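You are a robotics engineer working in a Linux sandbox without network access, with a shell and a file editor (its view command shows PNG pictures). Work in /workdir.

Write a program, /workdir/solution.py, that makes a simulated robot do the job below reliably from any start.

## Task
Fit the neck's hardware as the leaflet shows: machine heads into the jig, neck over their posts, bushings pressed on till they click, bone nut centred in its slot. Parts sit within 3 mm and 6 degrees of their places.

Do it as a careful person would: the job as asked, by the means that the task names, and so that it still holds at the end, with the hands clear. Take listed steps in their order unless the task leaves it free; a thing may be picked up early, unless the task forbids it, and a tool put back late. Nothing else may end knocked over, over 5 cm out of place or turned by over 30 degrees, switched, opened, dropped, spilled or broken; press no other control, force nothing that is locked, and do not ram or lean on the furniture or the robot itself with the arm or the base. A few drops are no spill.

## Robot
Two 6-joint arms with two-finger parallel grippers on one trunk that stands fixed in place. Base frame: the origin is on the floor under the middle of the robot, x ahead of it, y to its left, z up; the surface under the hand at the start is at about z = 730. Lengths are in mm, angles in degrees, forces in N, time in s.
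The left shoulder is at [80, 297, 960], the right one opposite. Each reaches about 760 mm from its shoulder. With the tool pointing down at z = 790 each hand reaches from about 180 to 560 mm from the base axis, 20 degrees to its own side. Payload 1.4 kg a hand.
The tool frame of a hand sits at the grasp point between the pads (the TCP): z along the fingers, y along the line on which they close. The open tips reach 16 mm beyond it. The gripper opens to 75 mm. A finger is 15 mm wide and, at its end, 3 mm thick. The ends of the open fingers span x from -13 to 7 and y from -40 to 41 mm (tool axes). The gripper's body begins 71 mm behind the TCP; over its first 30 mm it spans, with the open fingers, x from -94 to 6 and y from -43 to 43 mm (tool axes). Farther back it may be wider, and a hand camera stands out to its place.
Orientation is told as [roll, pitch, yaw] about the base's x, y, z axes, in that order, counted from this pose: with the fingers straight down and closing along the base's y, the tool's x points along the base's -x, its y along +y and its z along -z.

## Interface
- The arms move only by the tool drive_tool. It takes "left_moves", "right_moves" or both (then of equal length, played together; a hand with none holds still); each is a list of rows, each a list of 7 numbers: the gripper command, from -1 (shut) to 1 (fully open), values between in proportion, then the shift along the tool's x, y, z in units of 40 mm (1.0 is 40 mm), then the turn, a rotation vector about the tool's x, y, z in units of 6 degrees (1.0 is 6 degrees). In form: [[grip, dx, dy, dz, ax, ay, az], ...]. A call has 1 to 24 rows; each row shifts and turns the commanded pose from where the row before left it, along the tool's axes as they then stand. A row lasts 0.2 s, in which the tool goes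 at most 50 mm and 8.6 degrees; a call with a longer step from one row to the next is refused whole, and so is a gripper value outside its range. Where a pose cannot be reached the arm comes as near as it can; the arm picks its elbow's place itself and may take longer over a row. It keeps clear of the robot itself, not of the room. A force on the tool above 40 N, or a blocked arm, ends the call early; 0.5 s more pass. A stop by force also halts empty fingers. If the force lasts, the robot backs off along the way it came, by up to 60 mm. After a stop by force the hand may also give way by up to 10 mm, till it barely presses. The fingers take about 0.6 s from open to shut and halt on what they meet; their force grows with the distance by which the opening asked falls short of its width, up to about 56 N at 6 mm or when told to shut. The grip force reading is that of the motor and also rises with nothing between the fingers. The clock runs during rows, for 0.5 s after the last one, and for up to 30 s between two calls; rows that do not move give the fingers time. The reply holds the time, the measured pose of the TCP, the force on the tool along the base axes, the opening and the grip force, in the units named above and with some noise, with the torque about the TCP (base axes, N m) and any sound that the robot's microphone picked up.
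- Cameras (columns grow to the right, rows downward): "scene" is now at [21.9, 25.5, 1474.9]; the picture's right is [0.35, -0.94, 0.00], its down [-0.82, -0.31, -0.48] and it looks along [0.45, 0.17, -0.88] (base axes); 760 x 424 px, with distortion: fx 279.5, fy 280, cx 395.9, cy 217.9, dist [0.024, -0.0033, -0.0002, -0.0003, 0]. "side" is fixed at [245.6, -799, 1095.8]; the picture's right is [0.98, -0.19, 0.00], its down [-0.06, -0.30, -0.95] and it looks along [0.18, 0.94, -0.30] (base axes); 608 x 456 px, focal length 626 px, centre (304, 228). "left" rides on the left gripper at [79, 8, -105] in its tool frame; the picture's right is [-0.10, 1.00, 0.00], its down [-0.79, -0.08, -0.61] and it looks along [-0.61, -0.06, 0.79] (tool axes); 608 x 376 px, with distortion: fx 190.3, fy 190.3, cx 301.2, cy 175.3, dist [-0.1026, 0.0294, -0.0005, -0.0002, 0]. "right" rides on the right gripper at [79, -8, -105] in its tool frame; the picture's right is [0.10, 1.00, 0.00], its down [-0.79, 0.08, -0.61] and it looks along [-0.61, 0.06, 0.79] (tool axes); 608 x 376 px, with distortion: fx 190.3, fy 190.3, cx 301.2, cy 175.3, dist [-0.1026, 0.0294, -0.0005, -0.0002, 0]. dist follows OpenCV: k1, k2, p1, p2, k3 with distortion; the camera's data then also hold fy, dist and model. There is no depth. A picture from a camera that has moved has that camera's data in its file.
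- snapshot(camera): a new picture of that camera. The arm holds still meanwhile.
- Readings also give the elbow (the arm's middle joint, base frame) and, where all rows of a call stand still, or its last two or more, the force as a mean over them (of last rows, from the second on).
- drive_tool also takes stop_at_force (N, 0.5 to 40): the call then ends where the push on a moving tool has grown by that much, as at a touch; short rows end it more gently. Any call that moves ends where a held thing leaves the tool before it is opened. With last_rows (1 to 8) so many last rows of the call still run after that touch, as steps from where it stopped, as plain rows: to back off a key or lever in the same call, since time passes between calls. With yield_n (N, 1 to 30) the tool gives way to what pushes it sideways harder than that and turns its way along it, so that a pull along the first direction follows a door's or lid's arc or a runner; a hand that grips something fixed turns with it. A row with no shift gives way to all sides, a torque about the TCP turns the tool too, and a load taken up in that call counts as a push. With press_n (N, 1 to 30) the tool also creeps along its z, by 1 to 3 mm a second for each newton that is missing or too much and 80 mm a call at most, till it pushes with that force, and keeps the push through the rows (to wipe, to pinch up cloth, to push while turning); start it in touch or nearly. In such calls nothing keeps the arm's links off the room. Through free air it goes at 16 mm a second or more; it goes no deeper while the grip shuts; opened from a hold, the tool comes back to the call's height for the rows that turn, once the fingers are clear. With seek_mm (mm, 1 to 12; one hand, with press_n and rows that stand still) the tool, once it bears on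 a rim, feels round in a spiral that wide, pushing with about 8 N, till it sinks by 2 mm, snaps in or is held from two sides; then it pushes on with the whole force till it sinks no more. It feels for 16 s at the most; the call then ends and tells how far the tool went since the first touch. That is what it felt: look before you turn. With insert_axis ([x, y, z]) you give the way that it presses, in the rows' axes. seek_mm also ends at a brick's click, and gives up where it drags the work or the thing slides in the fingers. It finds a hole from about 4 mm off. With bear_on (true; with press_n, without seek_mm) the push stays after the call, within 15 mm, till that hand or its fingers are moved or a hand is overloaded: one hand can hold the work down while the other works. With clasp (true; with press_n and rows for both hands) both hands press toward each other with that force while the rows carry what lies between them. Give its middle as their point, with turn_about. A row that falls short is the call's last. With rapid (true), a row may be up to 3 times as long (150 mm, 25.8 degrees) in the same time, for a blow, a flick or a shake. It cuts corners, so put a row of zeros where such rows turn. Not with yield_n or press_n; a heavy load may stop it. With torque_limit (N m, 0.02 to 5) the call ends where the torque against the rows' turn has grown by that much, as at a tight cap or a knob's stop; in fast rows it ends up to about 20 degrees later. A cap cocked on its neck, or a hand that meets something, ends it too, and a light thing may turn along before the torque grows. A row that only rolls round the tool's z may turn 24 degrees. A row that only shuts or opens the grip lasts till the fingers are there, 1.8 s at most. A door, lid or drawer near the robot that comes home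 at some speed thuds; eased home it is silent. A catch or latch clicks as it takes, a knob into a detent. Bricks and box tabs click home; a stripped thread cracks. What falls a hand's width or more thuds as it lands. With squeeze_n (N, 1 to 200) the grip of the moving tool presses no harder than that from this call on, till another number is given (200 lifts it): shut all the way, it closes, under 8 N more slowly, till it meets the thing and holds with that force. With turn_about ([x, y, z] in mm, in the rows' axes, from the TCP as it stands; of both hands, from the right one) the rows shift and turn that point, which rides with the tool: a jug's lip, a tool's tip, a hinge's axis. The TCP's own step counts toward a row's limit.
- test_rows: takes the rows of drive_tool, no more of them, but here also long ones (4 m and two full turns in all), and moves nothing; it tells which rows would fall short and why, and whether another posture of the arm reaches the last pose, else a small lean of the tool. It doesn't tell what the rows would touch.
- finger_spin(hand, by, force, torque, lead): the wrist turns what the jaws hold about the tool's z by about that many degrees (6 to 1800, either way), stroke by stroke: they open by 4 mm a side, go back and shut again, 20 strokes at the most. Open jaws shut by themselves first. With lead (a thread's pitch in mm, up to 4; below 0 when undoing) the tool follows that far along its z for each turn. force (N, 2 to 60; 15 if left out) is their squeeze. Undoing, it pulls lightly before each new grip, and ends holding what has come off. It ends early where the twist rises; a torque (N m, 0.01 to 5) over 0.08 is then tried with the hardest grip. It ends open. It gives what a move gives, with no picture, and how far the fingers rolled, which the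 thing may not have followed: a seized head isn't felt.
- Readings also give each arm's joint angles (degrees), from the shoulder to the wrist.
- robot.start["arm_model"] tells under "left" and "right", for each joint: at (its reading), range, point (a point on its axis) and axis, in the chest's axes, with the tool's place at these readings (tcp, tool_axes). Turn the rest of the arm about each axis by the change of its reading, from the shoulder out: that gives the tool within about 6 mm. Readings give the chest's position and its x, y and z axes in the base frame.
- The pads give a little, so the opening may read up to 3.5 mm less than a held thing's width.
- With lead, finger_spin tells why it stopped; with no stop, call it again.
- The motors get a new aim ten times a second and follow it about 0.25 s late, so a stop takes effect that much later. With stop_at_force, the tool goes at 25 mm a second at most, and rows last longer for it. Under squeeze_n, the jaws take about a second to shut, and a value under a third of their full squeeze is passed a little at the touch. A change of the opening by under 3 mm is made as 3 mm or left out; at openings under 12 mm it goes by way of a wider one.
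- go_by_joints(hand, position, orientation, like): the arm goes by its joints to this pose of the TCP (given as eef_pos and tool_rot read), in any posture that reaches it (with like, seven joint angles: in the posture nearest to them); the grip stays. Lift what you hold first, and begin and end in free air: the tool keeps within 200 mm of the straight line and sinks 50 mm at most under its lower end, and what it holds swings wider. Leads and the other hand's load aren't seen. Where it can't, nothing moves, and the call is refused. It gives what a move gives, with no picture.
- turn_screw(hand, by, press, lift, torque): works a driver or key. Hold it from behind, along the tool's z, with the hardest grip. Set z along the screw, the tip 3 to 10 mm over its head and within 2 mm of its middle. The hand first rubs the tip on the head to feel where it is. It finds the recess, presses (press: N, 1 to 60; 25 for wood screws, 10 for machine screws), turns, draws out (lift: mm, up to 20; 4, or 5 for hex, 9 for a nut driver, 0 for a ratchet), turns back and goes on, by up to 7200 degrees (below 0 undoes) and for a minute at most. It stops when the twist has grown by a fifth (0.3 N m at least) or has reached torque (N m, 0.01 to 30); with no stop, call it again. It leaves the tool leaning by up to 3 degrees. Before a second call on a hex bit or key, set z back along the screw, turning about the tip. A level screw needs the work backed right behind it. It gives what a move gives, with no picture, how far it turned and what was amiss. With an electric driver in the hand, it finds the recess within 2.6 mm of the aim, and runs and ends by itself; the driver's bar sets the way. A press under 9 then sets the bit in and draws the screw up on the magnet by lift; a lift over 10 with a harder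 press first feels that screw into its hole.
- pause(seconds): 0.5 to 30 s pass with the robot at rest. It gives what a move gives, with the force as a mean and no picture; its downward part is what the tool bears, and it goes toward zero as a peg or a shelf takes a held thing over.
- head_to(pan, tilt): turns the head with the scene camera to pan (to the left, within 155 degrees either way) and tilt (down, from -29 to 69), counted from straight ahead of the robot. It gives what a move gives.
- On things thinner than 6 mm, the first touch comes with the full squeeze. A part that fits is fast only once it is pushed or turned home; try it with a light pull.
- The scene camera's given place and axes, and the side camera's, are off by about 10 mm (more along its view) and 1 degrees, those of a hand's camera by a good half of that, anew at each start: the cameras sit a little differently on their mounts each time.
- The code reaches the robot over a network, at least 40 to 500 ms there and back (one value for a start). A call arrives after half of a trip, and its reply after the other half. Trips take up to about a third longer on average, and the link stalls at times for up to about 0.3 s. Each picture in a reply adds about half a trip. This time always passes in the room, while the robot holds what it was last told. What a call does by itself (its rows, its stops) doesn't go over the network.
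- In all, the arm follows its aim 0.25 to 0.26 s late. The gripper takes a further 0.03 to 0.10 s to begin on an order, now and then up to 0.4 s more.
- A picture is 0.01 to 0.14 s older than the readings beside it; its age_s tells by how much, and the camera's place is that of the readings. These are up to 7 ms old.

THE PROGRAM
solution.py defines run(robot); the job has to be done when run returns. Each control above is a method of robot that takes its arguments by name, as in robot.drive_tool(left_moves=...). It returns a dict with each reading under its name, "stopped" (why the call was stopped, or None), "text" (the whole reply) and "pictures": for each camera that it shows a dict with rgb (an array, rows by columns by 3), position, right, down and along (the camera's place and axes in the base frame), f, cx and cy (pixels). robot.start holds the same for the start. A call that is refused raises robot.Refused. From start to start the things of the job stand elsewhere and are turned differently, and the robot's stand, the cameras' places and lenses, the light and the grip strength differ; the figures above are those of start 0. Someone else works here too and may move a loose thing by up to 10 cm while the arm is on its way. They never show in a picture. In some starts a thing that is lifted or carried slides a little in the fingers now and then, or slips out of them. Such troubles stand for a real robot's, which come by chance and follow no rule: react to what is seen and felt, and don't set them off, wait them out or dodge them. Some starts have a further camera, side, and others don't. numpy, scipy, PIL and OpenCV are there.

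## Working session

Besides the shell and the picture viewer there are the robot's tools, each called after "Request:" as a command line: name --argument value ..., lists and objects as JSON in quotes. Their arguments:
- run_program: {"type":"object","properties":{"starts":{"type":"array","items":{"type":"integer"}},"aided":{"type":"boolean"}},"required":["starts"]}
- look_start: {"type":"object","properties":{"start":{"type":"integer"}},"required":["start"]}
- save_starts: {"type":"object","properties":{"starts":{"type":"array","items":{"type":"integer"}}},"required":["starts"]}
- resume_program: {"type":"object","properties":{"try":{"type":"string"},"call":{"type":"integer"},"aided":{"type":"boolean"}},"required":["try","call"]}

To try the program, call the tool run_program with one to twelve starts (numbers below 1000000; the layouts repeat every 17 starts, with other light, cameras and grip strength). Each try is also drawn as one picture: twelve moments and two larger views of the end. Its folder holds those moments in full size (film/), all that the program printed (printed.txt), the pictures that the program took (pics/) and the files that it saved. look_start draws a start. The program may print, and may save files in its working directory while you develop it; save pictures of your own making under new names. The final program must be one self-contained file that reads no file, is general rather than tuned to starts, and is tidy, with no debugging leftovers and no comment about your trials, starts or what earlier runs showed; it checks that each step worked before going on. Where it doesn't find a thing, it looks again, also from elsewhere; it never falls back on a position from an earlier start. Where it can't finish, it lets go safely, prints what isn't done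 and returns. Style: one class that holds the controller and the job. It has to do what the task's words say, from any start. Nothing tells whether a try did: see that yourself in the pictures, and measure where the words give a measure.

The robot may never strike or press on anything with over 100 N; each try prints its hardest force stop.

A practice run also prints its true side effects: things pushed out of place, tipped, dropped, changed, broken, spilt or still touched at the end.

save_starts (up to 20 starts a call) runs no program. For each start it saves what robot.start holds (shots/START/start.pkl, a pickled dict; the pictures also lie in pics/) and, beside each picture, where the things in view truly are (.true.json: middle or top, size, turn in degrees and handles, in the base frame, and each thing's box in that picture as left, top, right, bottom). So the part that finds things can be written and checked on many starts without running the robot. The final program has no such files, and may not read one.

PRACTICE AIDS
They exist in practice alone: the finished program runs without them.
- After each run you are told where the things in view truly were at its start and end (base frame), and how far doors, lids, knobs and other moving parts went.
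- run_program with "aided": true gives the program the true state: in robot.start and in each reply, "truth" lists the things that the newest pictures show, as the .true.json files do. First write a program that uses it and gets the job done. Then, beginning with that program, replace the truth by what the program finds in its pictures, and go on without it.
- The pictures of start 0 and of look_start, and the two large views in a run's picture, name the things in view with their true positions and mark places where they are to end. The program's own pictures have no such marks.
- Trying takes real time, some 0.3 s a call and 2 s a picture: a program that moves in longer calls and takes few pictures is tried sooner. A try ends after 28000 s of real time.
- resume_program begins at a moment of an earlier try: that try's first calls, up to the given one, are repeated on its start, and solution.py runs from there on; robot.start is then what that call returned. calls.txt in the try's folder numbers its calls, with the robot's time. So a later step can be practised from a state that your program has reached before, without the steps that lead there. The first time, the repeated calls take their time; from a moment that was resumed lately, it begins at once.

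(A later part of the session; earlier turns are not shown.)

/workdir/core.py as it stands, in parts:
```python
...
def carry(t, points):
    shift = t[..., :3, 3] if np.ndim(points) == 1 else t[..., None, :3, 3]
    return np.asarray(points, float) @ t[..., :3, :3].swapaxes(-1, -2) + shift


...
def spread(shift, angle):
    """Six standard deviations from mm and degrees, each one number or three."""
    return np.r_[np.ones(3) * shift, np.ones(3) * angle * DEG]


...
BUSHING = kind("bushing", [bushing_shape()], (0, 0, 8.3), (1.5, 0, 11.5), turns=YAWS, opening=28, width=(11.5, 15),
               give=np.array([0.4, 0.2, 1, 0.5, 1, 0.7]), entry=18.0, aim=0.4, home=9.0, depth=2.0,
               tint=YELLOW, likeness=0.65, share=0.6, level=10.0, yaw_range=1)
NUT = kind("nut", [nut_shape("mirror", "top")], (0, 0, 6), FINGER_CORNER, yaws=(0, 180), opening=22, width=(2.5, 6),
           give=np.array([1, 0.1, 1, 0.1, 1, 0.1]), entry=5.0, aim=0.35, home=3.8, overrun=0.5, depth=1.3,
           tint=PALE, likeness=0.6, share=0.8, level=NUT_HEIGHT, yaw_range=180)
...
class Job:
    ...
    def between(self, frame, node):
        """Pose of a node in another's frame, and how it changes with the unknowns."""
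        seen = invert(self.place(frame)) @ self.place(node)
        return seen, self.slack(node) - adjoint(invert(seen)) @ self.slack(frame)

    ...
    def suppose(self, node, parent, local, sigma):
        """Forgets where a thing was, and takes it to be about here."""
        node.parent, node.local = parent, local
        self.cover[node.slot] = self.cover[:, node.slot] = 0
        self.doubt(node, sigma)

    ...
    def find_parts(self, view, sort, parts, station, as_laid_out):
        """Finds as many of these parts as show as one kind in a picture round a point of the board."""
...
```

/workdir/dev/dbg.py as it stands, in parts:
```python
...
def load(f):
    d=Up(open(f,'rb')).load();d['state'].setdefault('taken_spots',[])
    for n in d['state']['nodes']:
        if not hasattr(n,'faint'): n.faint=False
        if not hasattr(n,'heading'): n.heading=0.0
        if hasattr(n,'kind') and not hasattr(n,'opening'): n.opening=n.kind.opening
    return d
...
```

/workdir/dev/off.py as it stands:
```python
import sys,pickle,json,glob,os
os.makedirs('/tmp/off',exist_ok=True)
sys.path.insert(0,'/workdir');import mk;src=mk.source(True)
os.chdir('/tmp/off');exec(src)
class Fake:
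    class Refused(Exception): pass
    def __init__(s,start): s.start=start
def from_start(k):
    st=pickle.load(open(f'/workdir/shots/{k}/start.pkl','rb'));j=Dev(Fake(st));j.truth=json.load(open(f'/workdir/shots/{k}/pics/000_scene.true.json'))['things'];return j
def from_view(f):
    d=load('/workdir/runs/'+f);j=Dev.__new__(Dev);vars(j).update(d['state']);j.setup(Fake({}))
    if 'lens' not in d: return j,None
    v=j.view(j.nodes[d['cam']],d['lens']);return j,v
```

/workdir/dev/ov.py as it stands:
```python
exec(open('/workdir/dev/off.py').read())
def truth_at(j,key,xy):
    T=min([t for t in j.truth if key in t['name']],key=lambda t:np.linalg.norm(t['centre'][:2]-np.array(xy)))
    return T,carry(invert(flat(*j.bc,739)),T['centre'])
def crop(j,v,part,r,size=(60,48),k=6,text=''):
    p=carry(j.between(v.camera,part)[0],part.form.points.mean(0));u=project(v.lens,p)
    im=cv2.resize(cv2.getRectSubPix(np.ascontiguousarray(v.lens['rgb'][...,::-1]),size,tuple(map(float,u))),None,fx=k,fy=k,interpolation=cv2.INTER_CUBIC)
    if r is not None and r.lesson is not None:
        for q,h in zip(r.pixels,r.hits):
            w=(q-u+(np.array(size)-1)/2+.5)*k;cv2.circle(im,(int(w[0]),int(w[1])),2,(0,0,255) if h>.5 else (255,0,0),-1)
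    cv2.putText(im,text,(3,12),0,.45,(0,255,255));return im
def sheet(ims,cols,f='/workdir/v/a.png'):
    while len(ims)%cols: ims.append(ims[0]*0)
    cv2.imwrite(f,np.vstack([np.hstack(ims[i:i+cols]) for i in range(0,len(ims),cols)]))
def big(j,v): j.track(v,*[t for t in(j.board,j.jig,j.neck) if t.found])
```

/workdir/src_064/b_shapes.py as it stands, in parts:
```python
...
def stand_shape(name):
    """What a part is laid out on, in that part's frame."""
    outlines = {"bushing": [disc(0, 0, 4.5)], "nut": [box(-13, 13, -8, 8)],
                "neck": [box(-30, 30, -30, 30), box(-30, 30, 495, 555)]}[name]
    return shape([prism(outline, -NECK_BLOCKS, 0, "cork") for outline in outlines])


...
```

```bash
cd /workdir && python - <<'E'
for s,a,b in ((174,395,470),(178,815,862)):
    L=[l.split() for l in open(f'runs/064_start{s}/calls.txt')]
    print(s,' '.join(f"{l[0]}:{l[1]}{l[3][0]}" for l in L[a:b]))
E
cat > /tmp/strip.py <<'E'
import sys,glob,cv2,numpy as np
run,a,b,step=sys.argv[1],*map(int,sys.argv[2:5]);w=int(sys.argv[5]) if len(sys.argv)>5 else 300
L=[l.split() for l in open(f'/workdir/runs/{run}/calls.txt')]
snaps=[(int(l[0]),l[1]) for l in L if l[3]=='snapshot']
F=sorted(f for f in glob.glob(f'/workdir/runs/{run}/pics/*.png') if '/000_' not in f);out=[]
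for (c,t),f in [(s,f) for s,f in zip(snaps,F) if a<=s[0]<=b][::step]:
    im=cv2.resize(cv2.imread(f)[20:280,130:480],(w,w*260//350),interpolation=cv2.INTER_AREA);cv2.putText(im,f'{c} {t}s {f.split("/")[-1][:5]}',(3,14),0,.5,(0,255,255),1);out.append(im)
n=1500//w
while len(out)%n: out.append(out[0]*0)
cv2.imwrite(sys.argv[6] if len(sys.argv)>6 else '/workdir/v/a.png',np.vstack([np.hstack(out[i:i+n]) for i in range(0,len(out),n)]))
E
python /tmp/strip.py 064_start174 405 485 1 300 v/a.png; python /tmp/strip.py 064_start178 440 870 3 250 v/b.png
```

```text
174 396:1081.6d 397:1086.0t 398:1091.5d 399:1096.5d 400:1096.9s 401:1098.4p 402:1102.3d 403:1102.8s 404:1107.0d 405:1108.7d 406:1111.5d 407:1111.9s 408:1113.4p 409:1119.2d 410:1119.6s 411:1121.0p 412:1122.2s 413:1125.0d 414:1128.1d 415:1129.8d 416:1132.6d 417:1134.1t 418:1139.9d 419:1140.9d 420:1146.8d 421:1148.2d 422:1148.6s 423:1150.2p 424:1153.8d 425:1154.2s 426:1156.6d 427:1160.0d 428:1161.7d 429:1164.4d 430:1164.8s 431:1168.5d 432:1169.5g 433:1171.3d 434:1174.2d 435:1174.9t 436:1180.7d 437:1185.8d 438:1186.3s 439:1188.1t 440:1191.6d 441:1191.9s 442:1193.4p 443:1195.2t 444:1200.5d 445:1206.3d 446:1208.0d 447:1208.3s 448:1209.9p 449:1213.5d 450:1213.9s 451:1217.8d 452:1219.5d 453:1222.2d 454:1222.5s 455:1224.1p 456:1229.9d 457:1230.3s 458:1231.8p 459:1235.9d 460:1236.2s 461:1239.0d 462:1240.4d 463:1241.4g 464:1243.1d 465:1246.1d 466:1246.7t 467:1249.2d 468:1249.6s 469:1251.4t 470:1254.2d
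178 816:1600.5s 817:1603.0d 818:1604.2d 819:1605.5d 820:1609.0d 821:1611.3d 822:1613.4d 823:1613.5s 824:1616.9d 825:1618.2d 826:1621.7d 827:1623.1d 828:1625.8d 829:1626.1t 830:1628.2d 831:1628.3s 832:1632.3d 833:1632.4s 834:1635.5d 835:1636.7d 836:1638.0d 837:1639.2d 838:1640.5d 839:1643.6d 840:1645.5d 841:1646.3g 842:1648.8d 843:1652.1t 844:1657.4d 845:1657.5s 846:1658.7p 847:1662.4d 848:1662.5s 849:1663.7p 850:1666.0d 851:1667.3d 852:1670.2d 853:1672.4d 854:1673.2g 855:1675.8t 856:1677.8d 857:1681.6t 858:1686.8d 859:1687.6g 860:1690.9t 861:1691.9d 862:1692.8g
```

View /workdir/v/a.png

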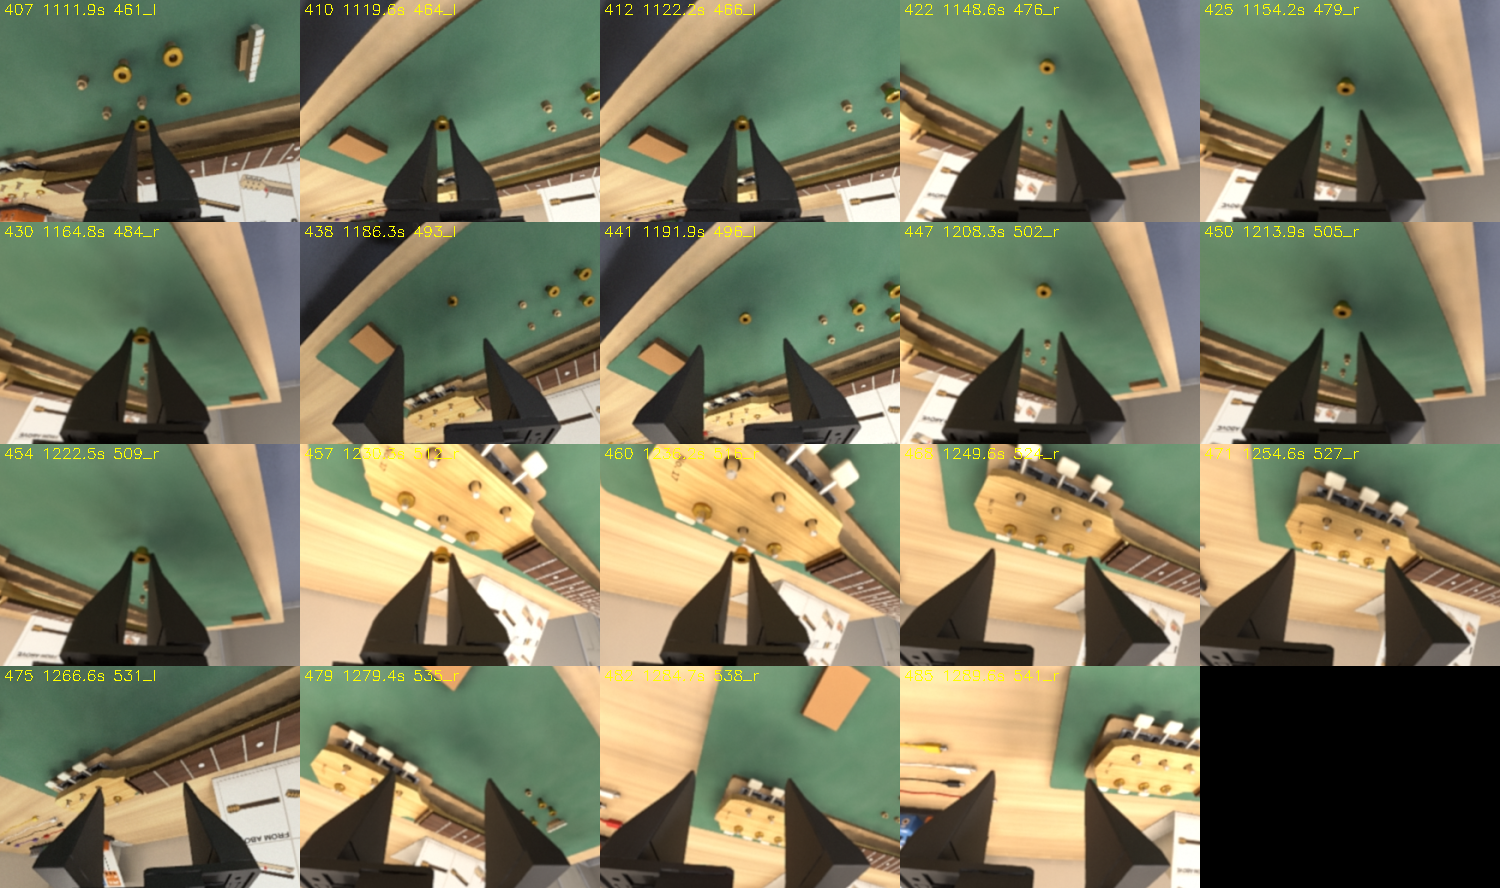

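View /workdir/v/b.png

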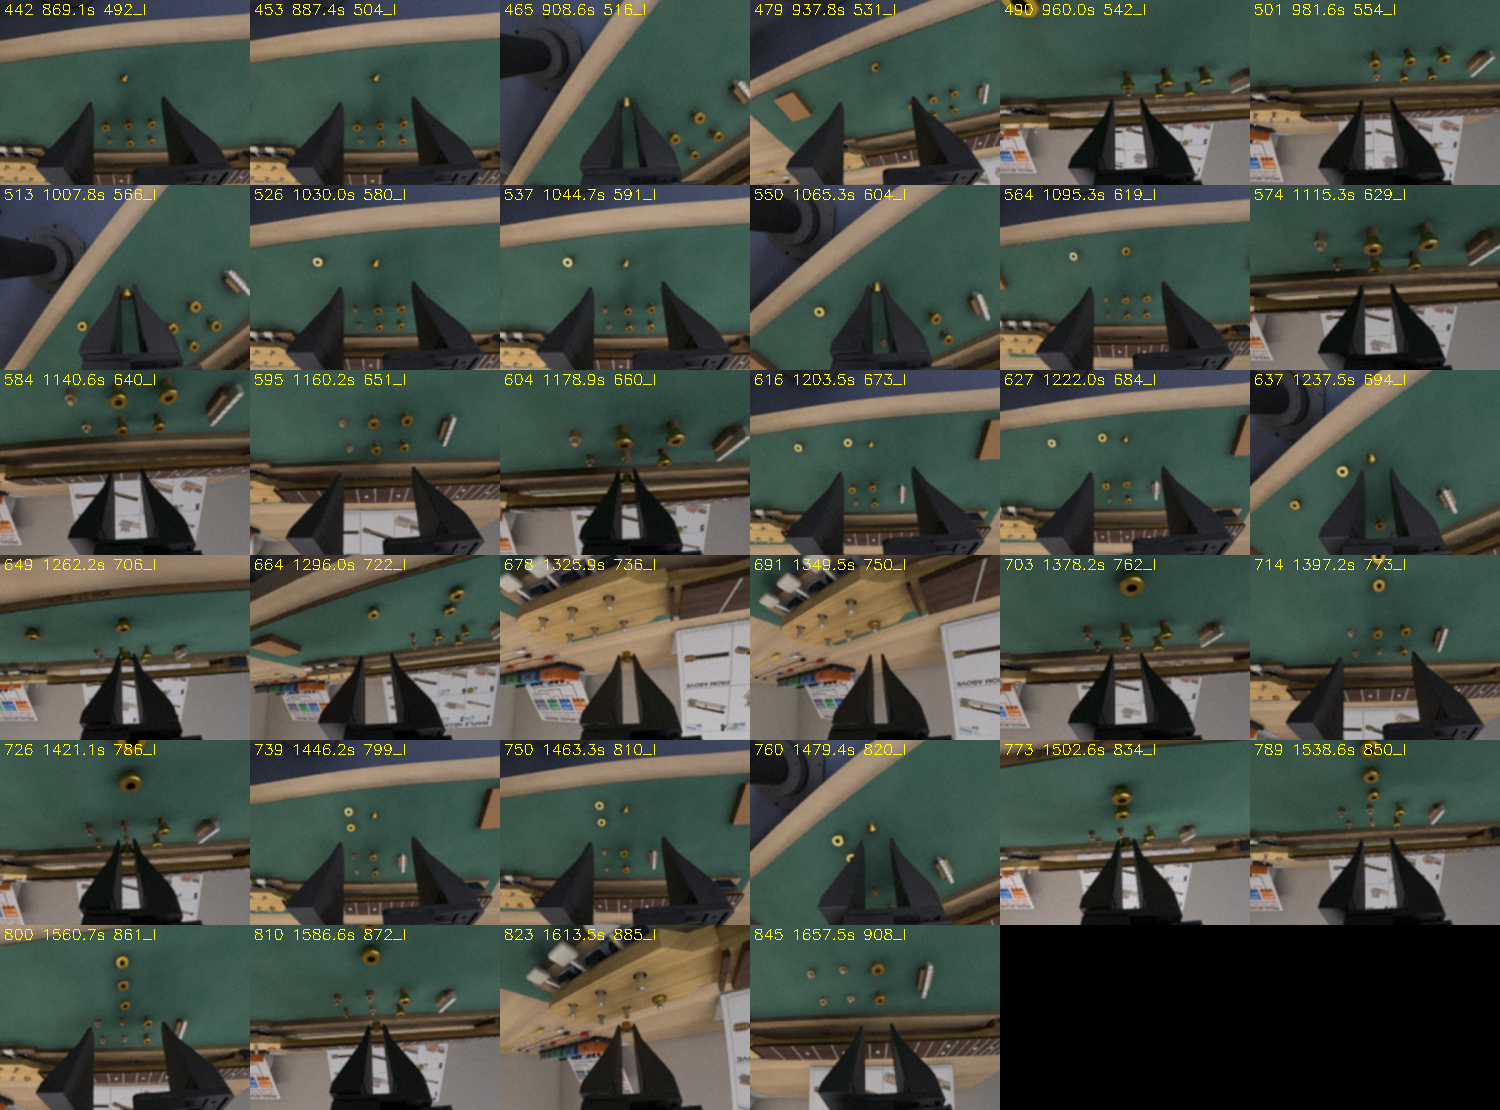

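```bash
cd /workdir && ls runs/064_start178; python /tmp/strip.py 064_start178 408 440 1 250 v/a.png;  python /tmp/strip.py 064_start178 480 527 1 250 v/b.png; python /tmp/strip.py 064_start178 800 870 1 250 v/c.png; python - <<'E'
import cv2,numpy as np,glob,json
cv2.imwrite('v/a.png',np.vstack([cv2.imread('v/%s.png'%k) for k in 'abc']))
L=[l.split() for l in open('runs/064_start178/calls.txt')]
snaps=[(int(l[0]),l[1]) for l in L if l[3]=='snapshot']
F=sorted(f for f in glob.glob('runs/064_start178/pics/*.png') if '/000_' not in f)
for (c,t),f in zip(snaps,F):
    if 408<c<440 or 480<c<527 or 800<c:
        d=json.load(open(f[:-3]+'json'));a=np.array(d['along']);p=np.array(d['position']);dn=np.array(d['down']);r=np.array(d['right'])
        R=np.c_[r,dn,a]@np.array([[-.1,1,0],[-.79,-.08,-.61],[-.61,-.06,.79]]);tcp=p-R@[79,8,-105]
        print(c,tcp.round(),'yaw %.0f tilt %.0f'%(np.degrees(np.arctan2(-R[1,0],-R[0,0])),-np.degrees(np.arcsin(-R[2,0]))))
E
```

```text
calls.txt
film
film.png
pics
printed.txt
solution.py
411 [522. 236. 860.] yaw 1 tilt -9
415 [537. 235. 825.] yaw 1 tilt -9
418 [543. 235. 813.] yaw 1 tilt -35
421 [547. 234. 771.] yaw 1 tilt -36
425 [541. 237. 776.] yaw 1 tilt -34
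429 [418. 278. 787.] yaw -44 tilt 25
431 [417. 278. 787.] yaw -44 tilt 25
438 [425. 284. 859.] yaw 1 tilt 6
483 [395. 196. 822.] yaw -14 tilt -9
487 [496. 235. 816.] yaw 1 tilt -39
490 [504. 234. 780.] yaw 1 tilt -41
494 [490. 236. 860.] yaw 1 tilt -4
498 [489. 235. 830.] yaw 1 tilt -9
501 [500. 234. 813.] yaw 1 tilt -35
504 [505. 234. 770.] yaw 2 tilt -37
509 [500. 234. 778.] yaw 1 tilt -35
513 [419. 274. 787.] yaw -44 tilt 24
515 [419. 274. 787.] yaw -44 tilt 24
522 [422. 281. 859.] yaw 1 tilt 6
526 [427. 277. 826.] yaw 1 tilt 6
803 [468. 281. 813.] yaw 1 tilt -40
805 [474. 281. 772.] yaw 1 tilt -42
810 [489. 280. 797.] yaw 1 tilt -40
813 [611.  13. 834.] yaw -32 tilt -40
816 [614.  12. 819.] yaw -32 tilt -41
823 [611.  13. 816.] yaw -32 tilt -41
831 [615.  11. 840.] yaw -28 tilt -41
833 [615.  10. 820.] yaw -28 tilt -41
845 [539. 309. 822.] yaw 1 tilt -14
848 [550. 314. 785.] yaw 1 tilt -17
```

View /workdir/v/a.png

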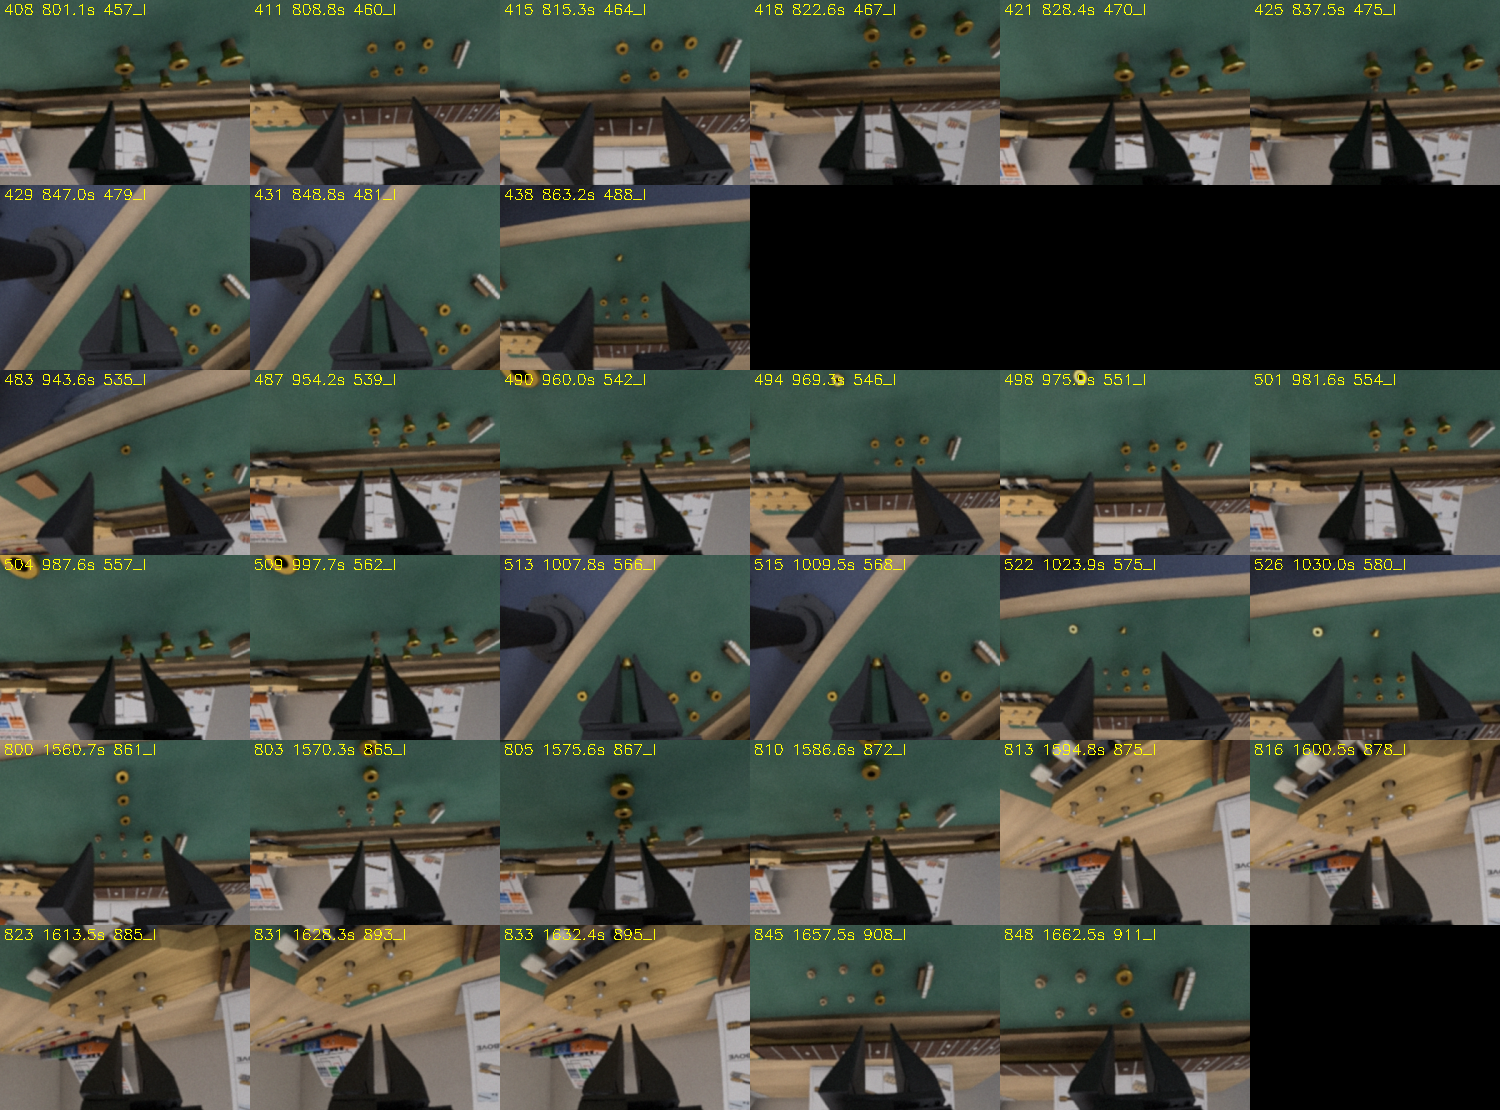

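```bash
cd /workdir && cat > solution.py <<'E'
import numpy as np
def show(tag,r): print('==',tag,r.get('stopped'));print('\n'.join(l for l in r['text'].split('\n') if not l.startswith(('right','chest','head')))[:900])
def run(robot):
    r=robot.start;show('start',r)
    def go(tag,dz,**k):
        nonlocal r
        try:
            r=robot.go_by_joints(hand='left',position=(np.array(r['left_eef_pos'])+[0,0,dz]).tolist(),orientation=r['left_tool_rot'],**k);show(tag,r)
        except robot.Refused as e: print('refused',tag,e)
    go('same',0)
    r=robot.pause(seconds=0.5);show('pause',r)
    robot.snapshot(camera='left');robot.snapshot(camera='scene')
    go('same',0)
    go('up60',60,like=r['left_joint angles'])
E
```

```text
(no output)
```

Request:
resume_program --try "064_start178" --call 856

```text
start 178: the program ran to its end; ended at 1680 s after 6 calls; force stops 1, the hardest at 40 N; side effects: none; picture: runs/065_start178/film.png
truly, at the start (base frame, mm): maple guitar neck middle [426.0, 247.0, 765.0], turned -90.0 degrees; treble machine head middle [507.0, 181.0, 757.0], turned 125.0 degrees; treble machine head middle [520.0, 126.0, 757.0], turned -95.0 degrees; treble machine head middle [547.0, 57.0, 757.0], turned -134.0 degrees; bass machine head middle [435.0, -141.0, 752.0], turned -145.0 degrees; bass machine head middle [505.0, -41.0, 757.0], turned -29.0 degrees; bass machine head middle [502.0, -115.0, 757.0], turned -135.0 degrees; bone string nut middle [523.0, 370.0, 752.0], turned -90.0 degrees; brass bushing middle [502.0, 312.0, 752.0], turned 90.0 degrees; brass bushing middle [502.0, 272.0, 752.0], turned 90.0 degrees; brass bushing middle [502.0, 232.0, 752.0], turned 90.0 degrees; brass bushing middle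 [544.0, 312.0, 752.0], turned 90.0 degrees; brass bushing middle [544.0, 272.0, 752.0], turned 90.0 degrees; brass bushing middle [544.0, 232.0, 752.0], turned 90.0 degrees; green job board middle [544.0, 250.0, 741.0], turned -90.0 degrees; headstock jig middle [640.0, 256.0, 758.0], turned -90.0 degrees
truly, at the end (base frame, mm): maple guitar neck middle [614.0, 246.0, 777.0], turned -94.0 degrees; treble machine head middle [557.0, -30.0, 772.0], turned -94.0 degrees; treble machine head middle [562.0, 44.0, 772.0], turned -94.0 degrees; treble machine head middle [559.0, 7.0, 772.0], turned -94.0 degrees; bass machine head middle [633.0, 2.0, 772.0], turned -94.0 degrees; bass machine head middle [630.0, -35.0, 772.0], turned -94.0 degrees; bass machine head middle [636.0, 39.0, 772.0], turned -94.0 degrees; bone string nut middle [498.0, 367.0, 741.0], turned -10.0 degrees; brass bushing middle [502.0, 312.0, 752.0], turned 90.0 degrees; brass bushing middle [617.0, 5.0, 778.0], turned 35.0 degrees; brass bushing middle [410.0, 280.0, 744.0], turned 66.0 degrees; brass bushing middle [544.0, 313.0, 752.0], turned 88.0 degrees; brass bushing middle [439.0, 279.0, 744.0], turned 113.0 degrees; brass bushing middle [620.0, 42.0, 778.0], turned 95.0 degrees; yellow power plug middle [643.0, -299.0, 736.0], turned 92.0 degrees; yellow power lead middle [643.0, -545.0, 732.0]
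truly, parts that move: mailer right inner wall turns from 90 (shut) to 0 (open) degrees: -0 at the start, -0 to -0 on the way, -0 at the end; mailer left front ear turns from 90 (shut) to 0 (open) degrees: -0 at the start, -0 to -0 on the way, -0 at the end
== start None
time_s: 1677.8
left_eef_pos: [163.8, 450.9, 744.6]
left_tool_rot: [13.0, 26.8, -21.1]
left_contact_force: [1.5, -1.2, -1.2]
left_wrist_torque: [-0.03, -0.03, 0.06]
left_gripper_width: 28.3
left_grasp_force: 0.1
left_joint angles: [-21.2, 31.4, 0.0, 147.1, 12.8, 117.5, -42.6]
left_elbow: [207.0, 357.0, 1185.0]
left hand out of reach, approached as far as the arm can: row 6 (row 6: the arm would meet the robot's body; short by 12.0 mm and 1.0 degrees)
left joints allow a turn about the tool's z of: [0.0, -30.0]
stops so far: 2, the hardest at 40 N
refused same it found no way there; nothing moved
== pause None
time_s: 1679.0
left_eef_pos: [168.0, 454.7, 743.6]
left_tool_rot: [14.7, 26.0, -20.3]
left_contact_force: [1.5, -0.9, -1.9]
left_mean force: [1.44, -0.73, -1.76]
left_wrist_torque: [0.0, -0.02, 0.02]
left_gripper_width: 28.3
left_grasp_force: 0.1
left_joint angles: [-21.3, 31.4, 0.0, 147.3, 11.0, 118.1, -42.6]
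left_elbow: [207.0, 357.0, 1185.0]
stops so far: 2, the hardest at 40 N
== same None
time_s: 1680.2
left_eef_pos: [166.9, 453.7, 743.3]
left_tool_rot: [14.7, 26.0, -20.4]
left_contact_force: [0.3, -0.3, 0.5]
left_wrist_torque: [-0.01, 0.02, -0.03]
left_gripper_width: 28.3
left_grasp_force: 0.1
left_joint angles: [-21.2, 31.4, 0.0, 147.6, 10.7, 118.1, -42.7]
left_elbow: [207.0, 357.0, 1185.0]
stops so far: 2, the hardest at 40 N
refused up60 it found no way there; nothing moved
```

```bash
cd /workdir && cp old/final_064.py solution.py; cat runs/065_start178/printed.txt; ls runs/065_start178/pics | tail -5
```

```text
== start None
time_s: 1677.8
left_eef_pos: [163.8, 450.9, 744.6]
left_tool_rot: [13.0, 26.8, -21.1]
left_contact_force: [1.5, -1.2, -1.2]
left_wrist_torque: [-0.03, -0.03, 0.06]
left_gripper_width: 28.3
left_grasp_force: 0.1
left_joint angles: [-21.2, 31.4, 0.0, 147.1, 12.8, 117.5, -42.6]
left_elbow: [207.0, 357.0, 1185.0]
left hand out of reach, approached as far as the arm can: row 6 (row 6: the arm would meet the robot's body; short by 12.0 mm and 1.0 degrees)
left joints allow a turn about the tool's z of: [0.0, -30.0]
stops so far: 2, the hardest at 40 N
refused same it found no way there; nothing moved
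== pause None
time_s: 1679.0
left_eef_pos: [168.0, 454.7, 743.6]
left_tool_rot: [14.7, 26.0, -20.3]
left_contact_force: [1.5, -0.9, -1.9]
left_mean force: [1.44, -0.73, -1.76]
left_wrist_torque: [0.0, -0.02, 0.02]
left_gripper_width: 28.3
left_grasp_force: 0.1
left_joint angles: [-21.3, 31.4, 0.0, 147.3, 11.0, 118.1, -42.6]
left_elbow: [207.0, 357.0, 1185.0]
stops so far: 2, the hardest at 40 N
== same None
time_s: 1680.2
left_eef_pos: [166.9, 453.7, 743.3]
left_tool_rot: [14.7, 26.0, -20.4]
left_contact_force: [0.3, -0.3, 0.5]
left_wrist_torque: [-0.01, 0.02, -0.03]
left_gripper_width: 28.3
left_grasp_force: 0.1
left_joint angles: [-21.2, 31.4, 0.0, 147.6, 10.7, 118.1, -42.7]
left_elbow: [207.0, 357.0, 1185.0]
stops so far: 2, the hardest at 40 N
refused up60 it found no way there; nothing moved
924_left.json
924_left.png
925_scene.json
925_scene.png
```

```bash
cd /workdir && cat > /tmp/u8.py <<'E'
exec(open('/workdir/dev/ov.py').read())
for run in ('061_start168','061_start165','061_start167','053_start139','053_start131'):
    F=sorted(glob.glob('/workdir/runs/%s/im/c*.pkl'%run),key=lambda f:int(f.split('/c')[-1][:-4]))
    out=[]
    for f in F[::max(1,len(F)//7)]+F[-1:]:
        st=load(f)['state'];s=''
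        for h in st['hands']:
            d=np.sqrt(np.abs(np.diag(h.lead_cover)));s+=' %.0e'%np.abs((h.lead_cover-h.lead_cover.T)/np.outer(d,d)).max()
        out.append(f.split('/')[-1][:-4]+s)
    print(run,' | '.join(out))
E
python /tmp/u8.py; grep -n "cover -=" src/*.py
```

```text
061_start168 c22 1e-15 5e-16 | c135 5e-14 3e-15 | c232 3e-12 3e-15 | c337 4e-11 2e-14 | c441 5e-10 4e-13 | c523 5e-08 4e-13 | c603 1e-05 4e-13 | c673 4e-04 4e-13
061_start165 c21 6e-16 1e-15 | c62 1e-14 1e-15 | c138 2e-13 2e-15 | c189 6e-13 8e-15 | c243 5e-12 6e-14 | c311 2e-10 1e-13 | c383 1e-08 1e-13 | c496 3e-07 4e-13 | c539 2e-06 6e-13 | c539 2e-06 6e-13
061_start167 c19 5e-16 5e-16 | c72 8e-16 7e-15 | c137 1e-15 2e-13 | c216 1e-15 2e-11 | c290 1e-15 1e-09 | c401 6e-15 3e-08 | c482 2e-13 2e-07 | c574 6e-12 2e-06 | c615 8e-12 7e-06
053_start139 c21 5e-16 5e-16 | c103 5e-16 2e-14 | c166 8e-16 3e-13 | c323 8e-16 1e-10 | c443 9e-15 3e-09 | c512 9e-14 1e-08 | c574 5e-13 1e-07 | c663 2e-12 3e-06 | c732 6e-11 1e-05 | c732 6e-11 1e-05
053_start131 c22 9e-16 8e-16 | c100 2e-14 3e-15 | c181 2e-13 1e-14 | c267 3e-12 5e-14 | c315 1e-11 5e-14 | c387 2e-10 1e-13 | c436 1e-09 2e-13 | c532 3e-08 2e-13 | c556 7e-08 2e-13
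src/d_state.py:106:        self.cover -= link @ np.linalg.solve(np.eye(len(prior)) + weight @ prior, weight) @ link.T
src/e_motion.py:154:        hand.lead_cover -= gain @ link.T
```

```bash
cd /workdir && sed -n '/^def stand_shape/,/^def /p;/^def bushing_shape/,/^def /p' src/b_shapes.py; cat > /tmp/u9.py <<'E'
exec(open('/workdir/dev/ov.py').read())
import copy
P=lambda *a:None
runs=sorted(glob.glob('/workdir/runs/061_*'))[int(sys.argv[1])::2]
for run in runs:
    r=run[14:];F=sorted(glob.glob(run+'/im/[0-9]*.pkl'))
    for f in F[3:9]:
        j,v=from_view(f[14:])
        if v.camera.parent is None or j.jig_rest is not None: continue
        h=j.between(j.board,v.camera.parent)[0];st=carry(h,(0,0,120))*[1,1,0]
        if abs(st[1]+60)>15: continue
        big(j,v)
        for sort in (BUSHING,NUT): j.find_parts(v,sort,j.parts,st,True)
        j.stands=[(stand_shape(p.name),p.local) for p in j.parts if p.found and p.kind in (BUSHING,NUT)];out=[]
        for b in [b for b in j.bushings if b.found][:4]:
            was=b.local;b.found=False;j.find_parts(v,BUSHING,[b],was[:3,3],False)
            out.append(str((b.local-was)[:3,3].round(1)) if b.found else 'miss')
            b.found=True;j.suppose(b,j.board,was,spread(.5,.1))
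        print(r,*out)
E
(python /tmp/u9.py 0 & python /tmp/u9.py 1; wait)
```

```text
def bushing_shape():
    """Origin in the middle of the shank's end."""
    return shape([prism(disc(0, 0, 4.7), 0, SHANK_LENGTH, "brass", edges="bottom upright", step=2),
                  prism(disc(0, 0, 7.03, 18), SHANK_LENGTH, 9.65, "brass top", "brass", "top bottom"),
                  prism(disc(0, 0, 2.82, 12), -0.02, 9.67, "hole", edges="top bottom")])


def fallen_head_shape(side, shaft):
def stand_shape(name):
    """What a part is laid out on, in that part's frame."""
    outlines = {"bushing": [disc(0, 0, 4.5)], "nut": [box(-13, 13, -8, 8)],
                "neck": [box(-30, 30, -30, 30), box(-30, 30, 495, 555)]}[name]
    return shape([prism(outline, -NECK_BLOCKS, 0, "cork") for outline in outlines])


def gripper_shape(opening, grow=0.0, with_camera=False):
061_start164 [-0. -0.  0.] [-0. -0.  0.] [-0. -0.  0.] [-0. -0.  0.]
061_start166 [0. 0. 0.] [0.1 0.  0. ] [-0.  0.  0.] [-0.  0.  0.]
061_start168 [ 0. -0.  0.] [ 0. -0.  0.] [-0. -0.  0.] [-0. -0.  0.]
061_start170 [-0. -0.  0.] [-0. -0.  0.] [-0. -0.  0.] [-0. -0.  0.]
061_start163 [-0.1 -0.   0. ] [-0.1 -0.1  0. ] [-0.1 -0.1  0. ] [-0. -0.  0.]
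061_start165 [-0.  0.  0.] [-0.  0.  0.] [-0. -0.  0.] [-0.  -0.1  0. ]
061_start167 [-0.1 -0.   0. ] [-0. -0.  0.] [-0.1  0.   0. ] [0. 0. 0.]
061_start169 [ 0.  -0.1  0. ] [-0.  -0.1  0. ] [ 0. -0.  0.]
```

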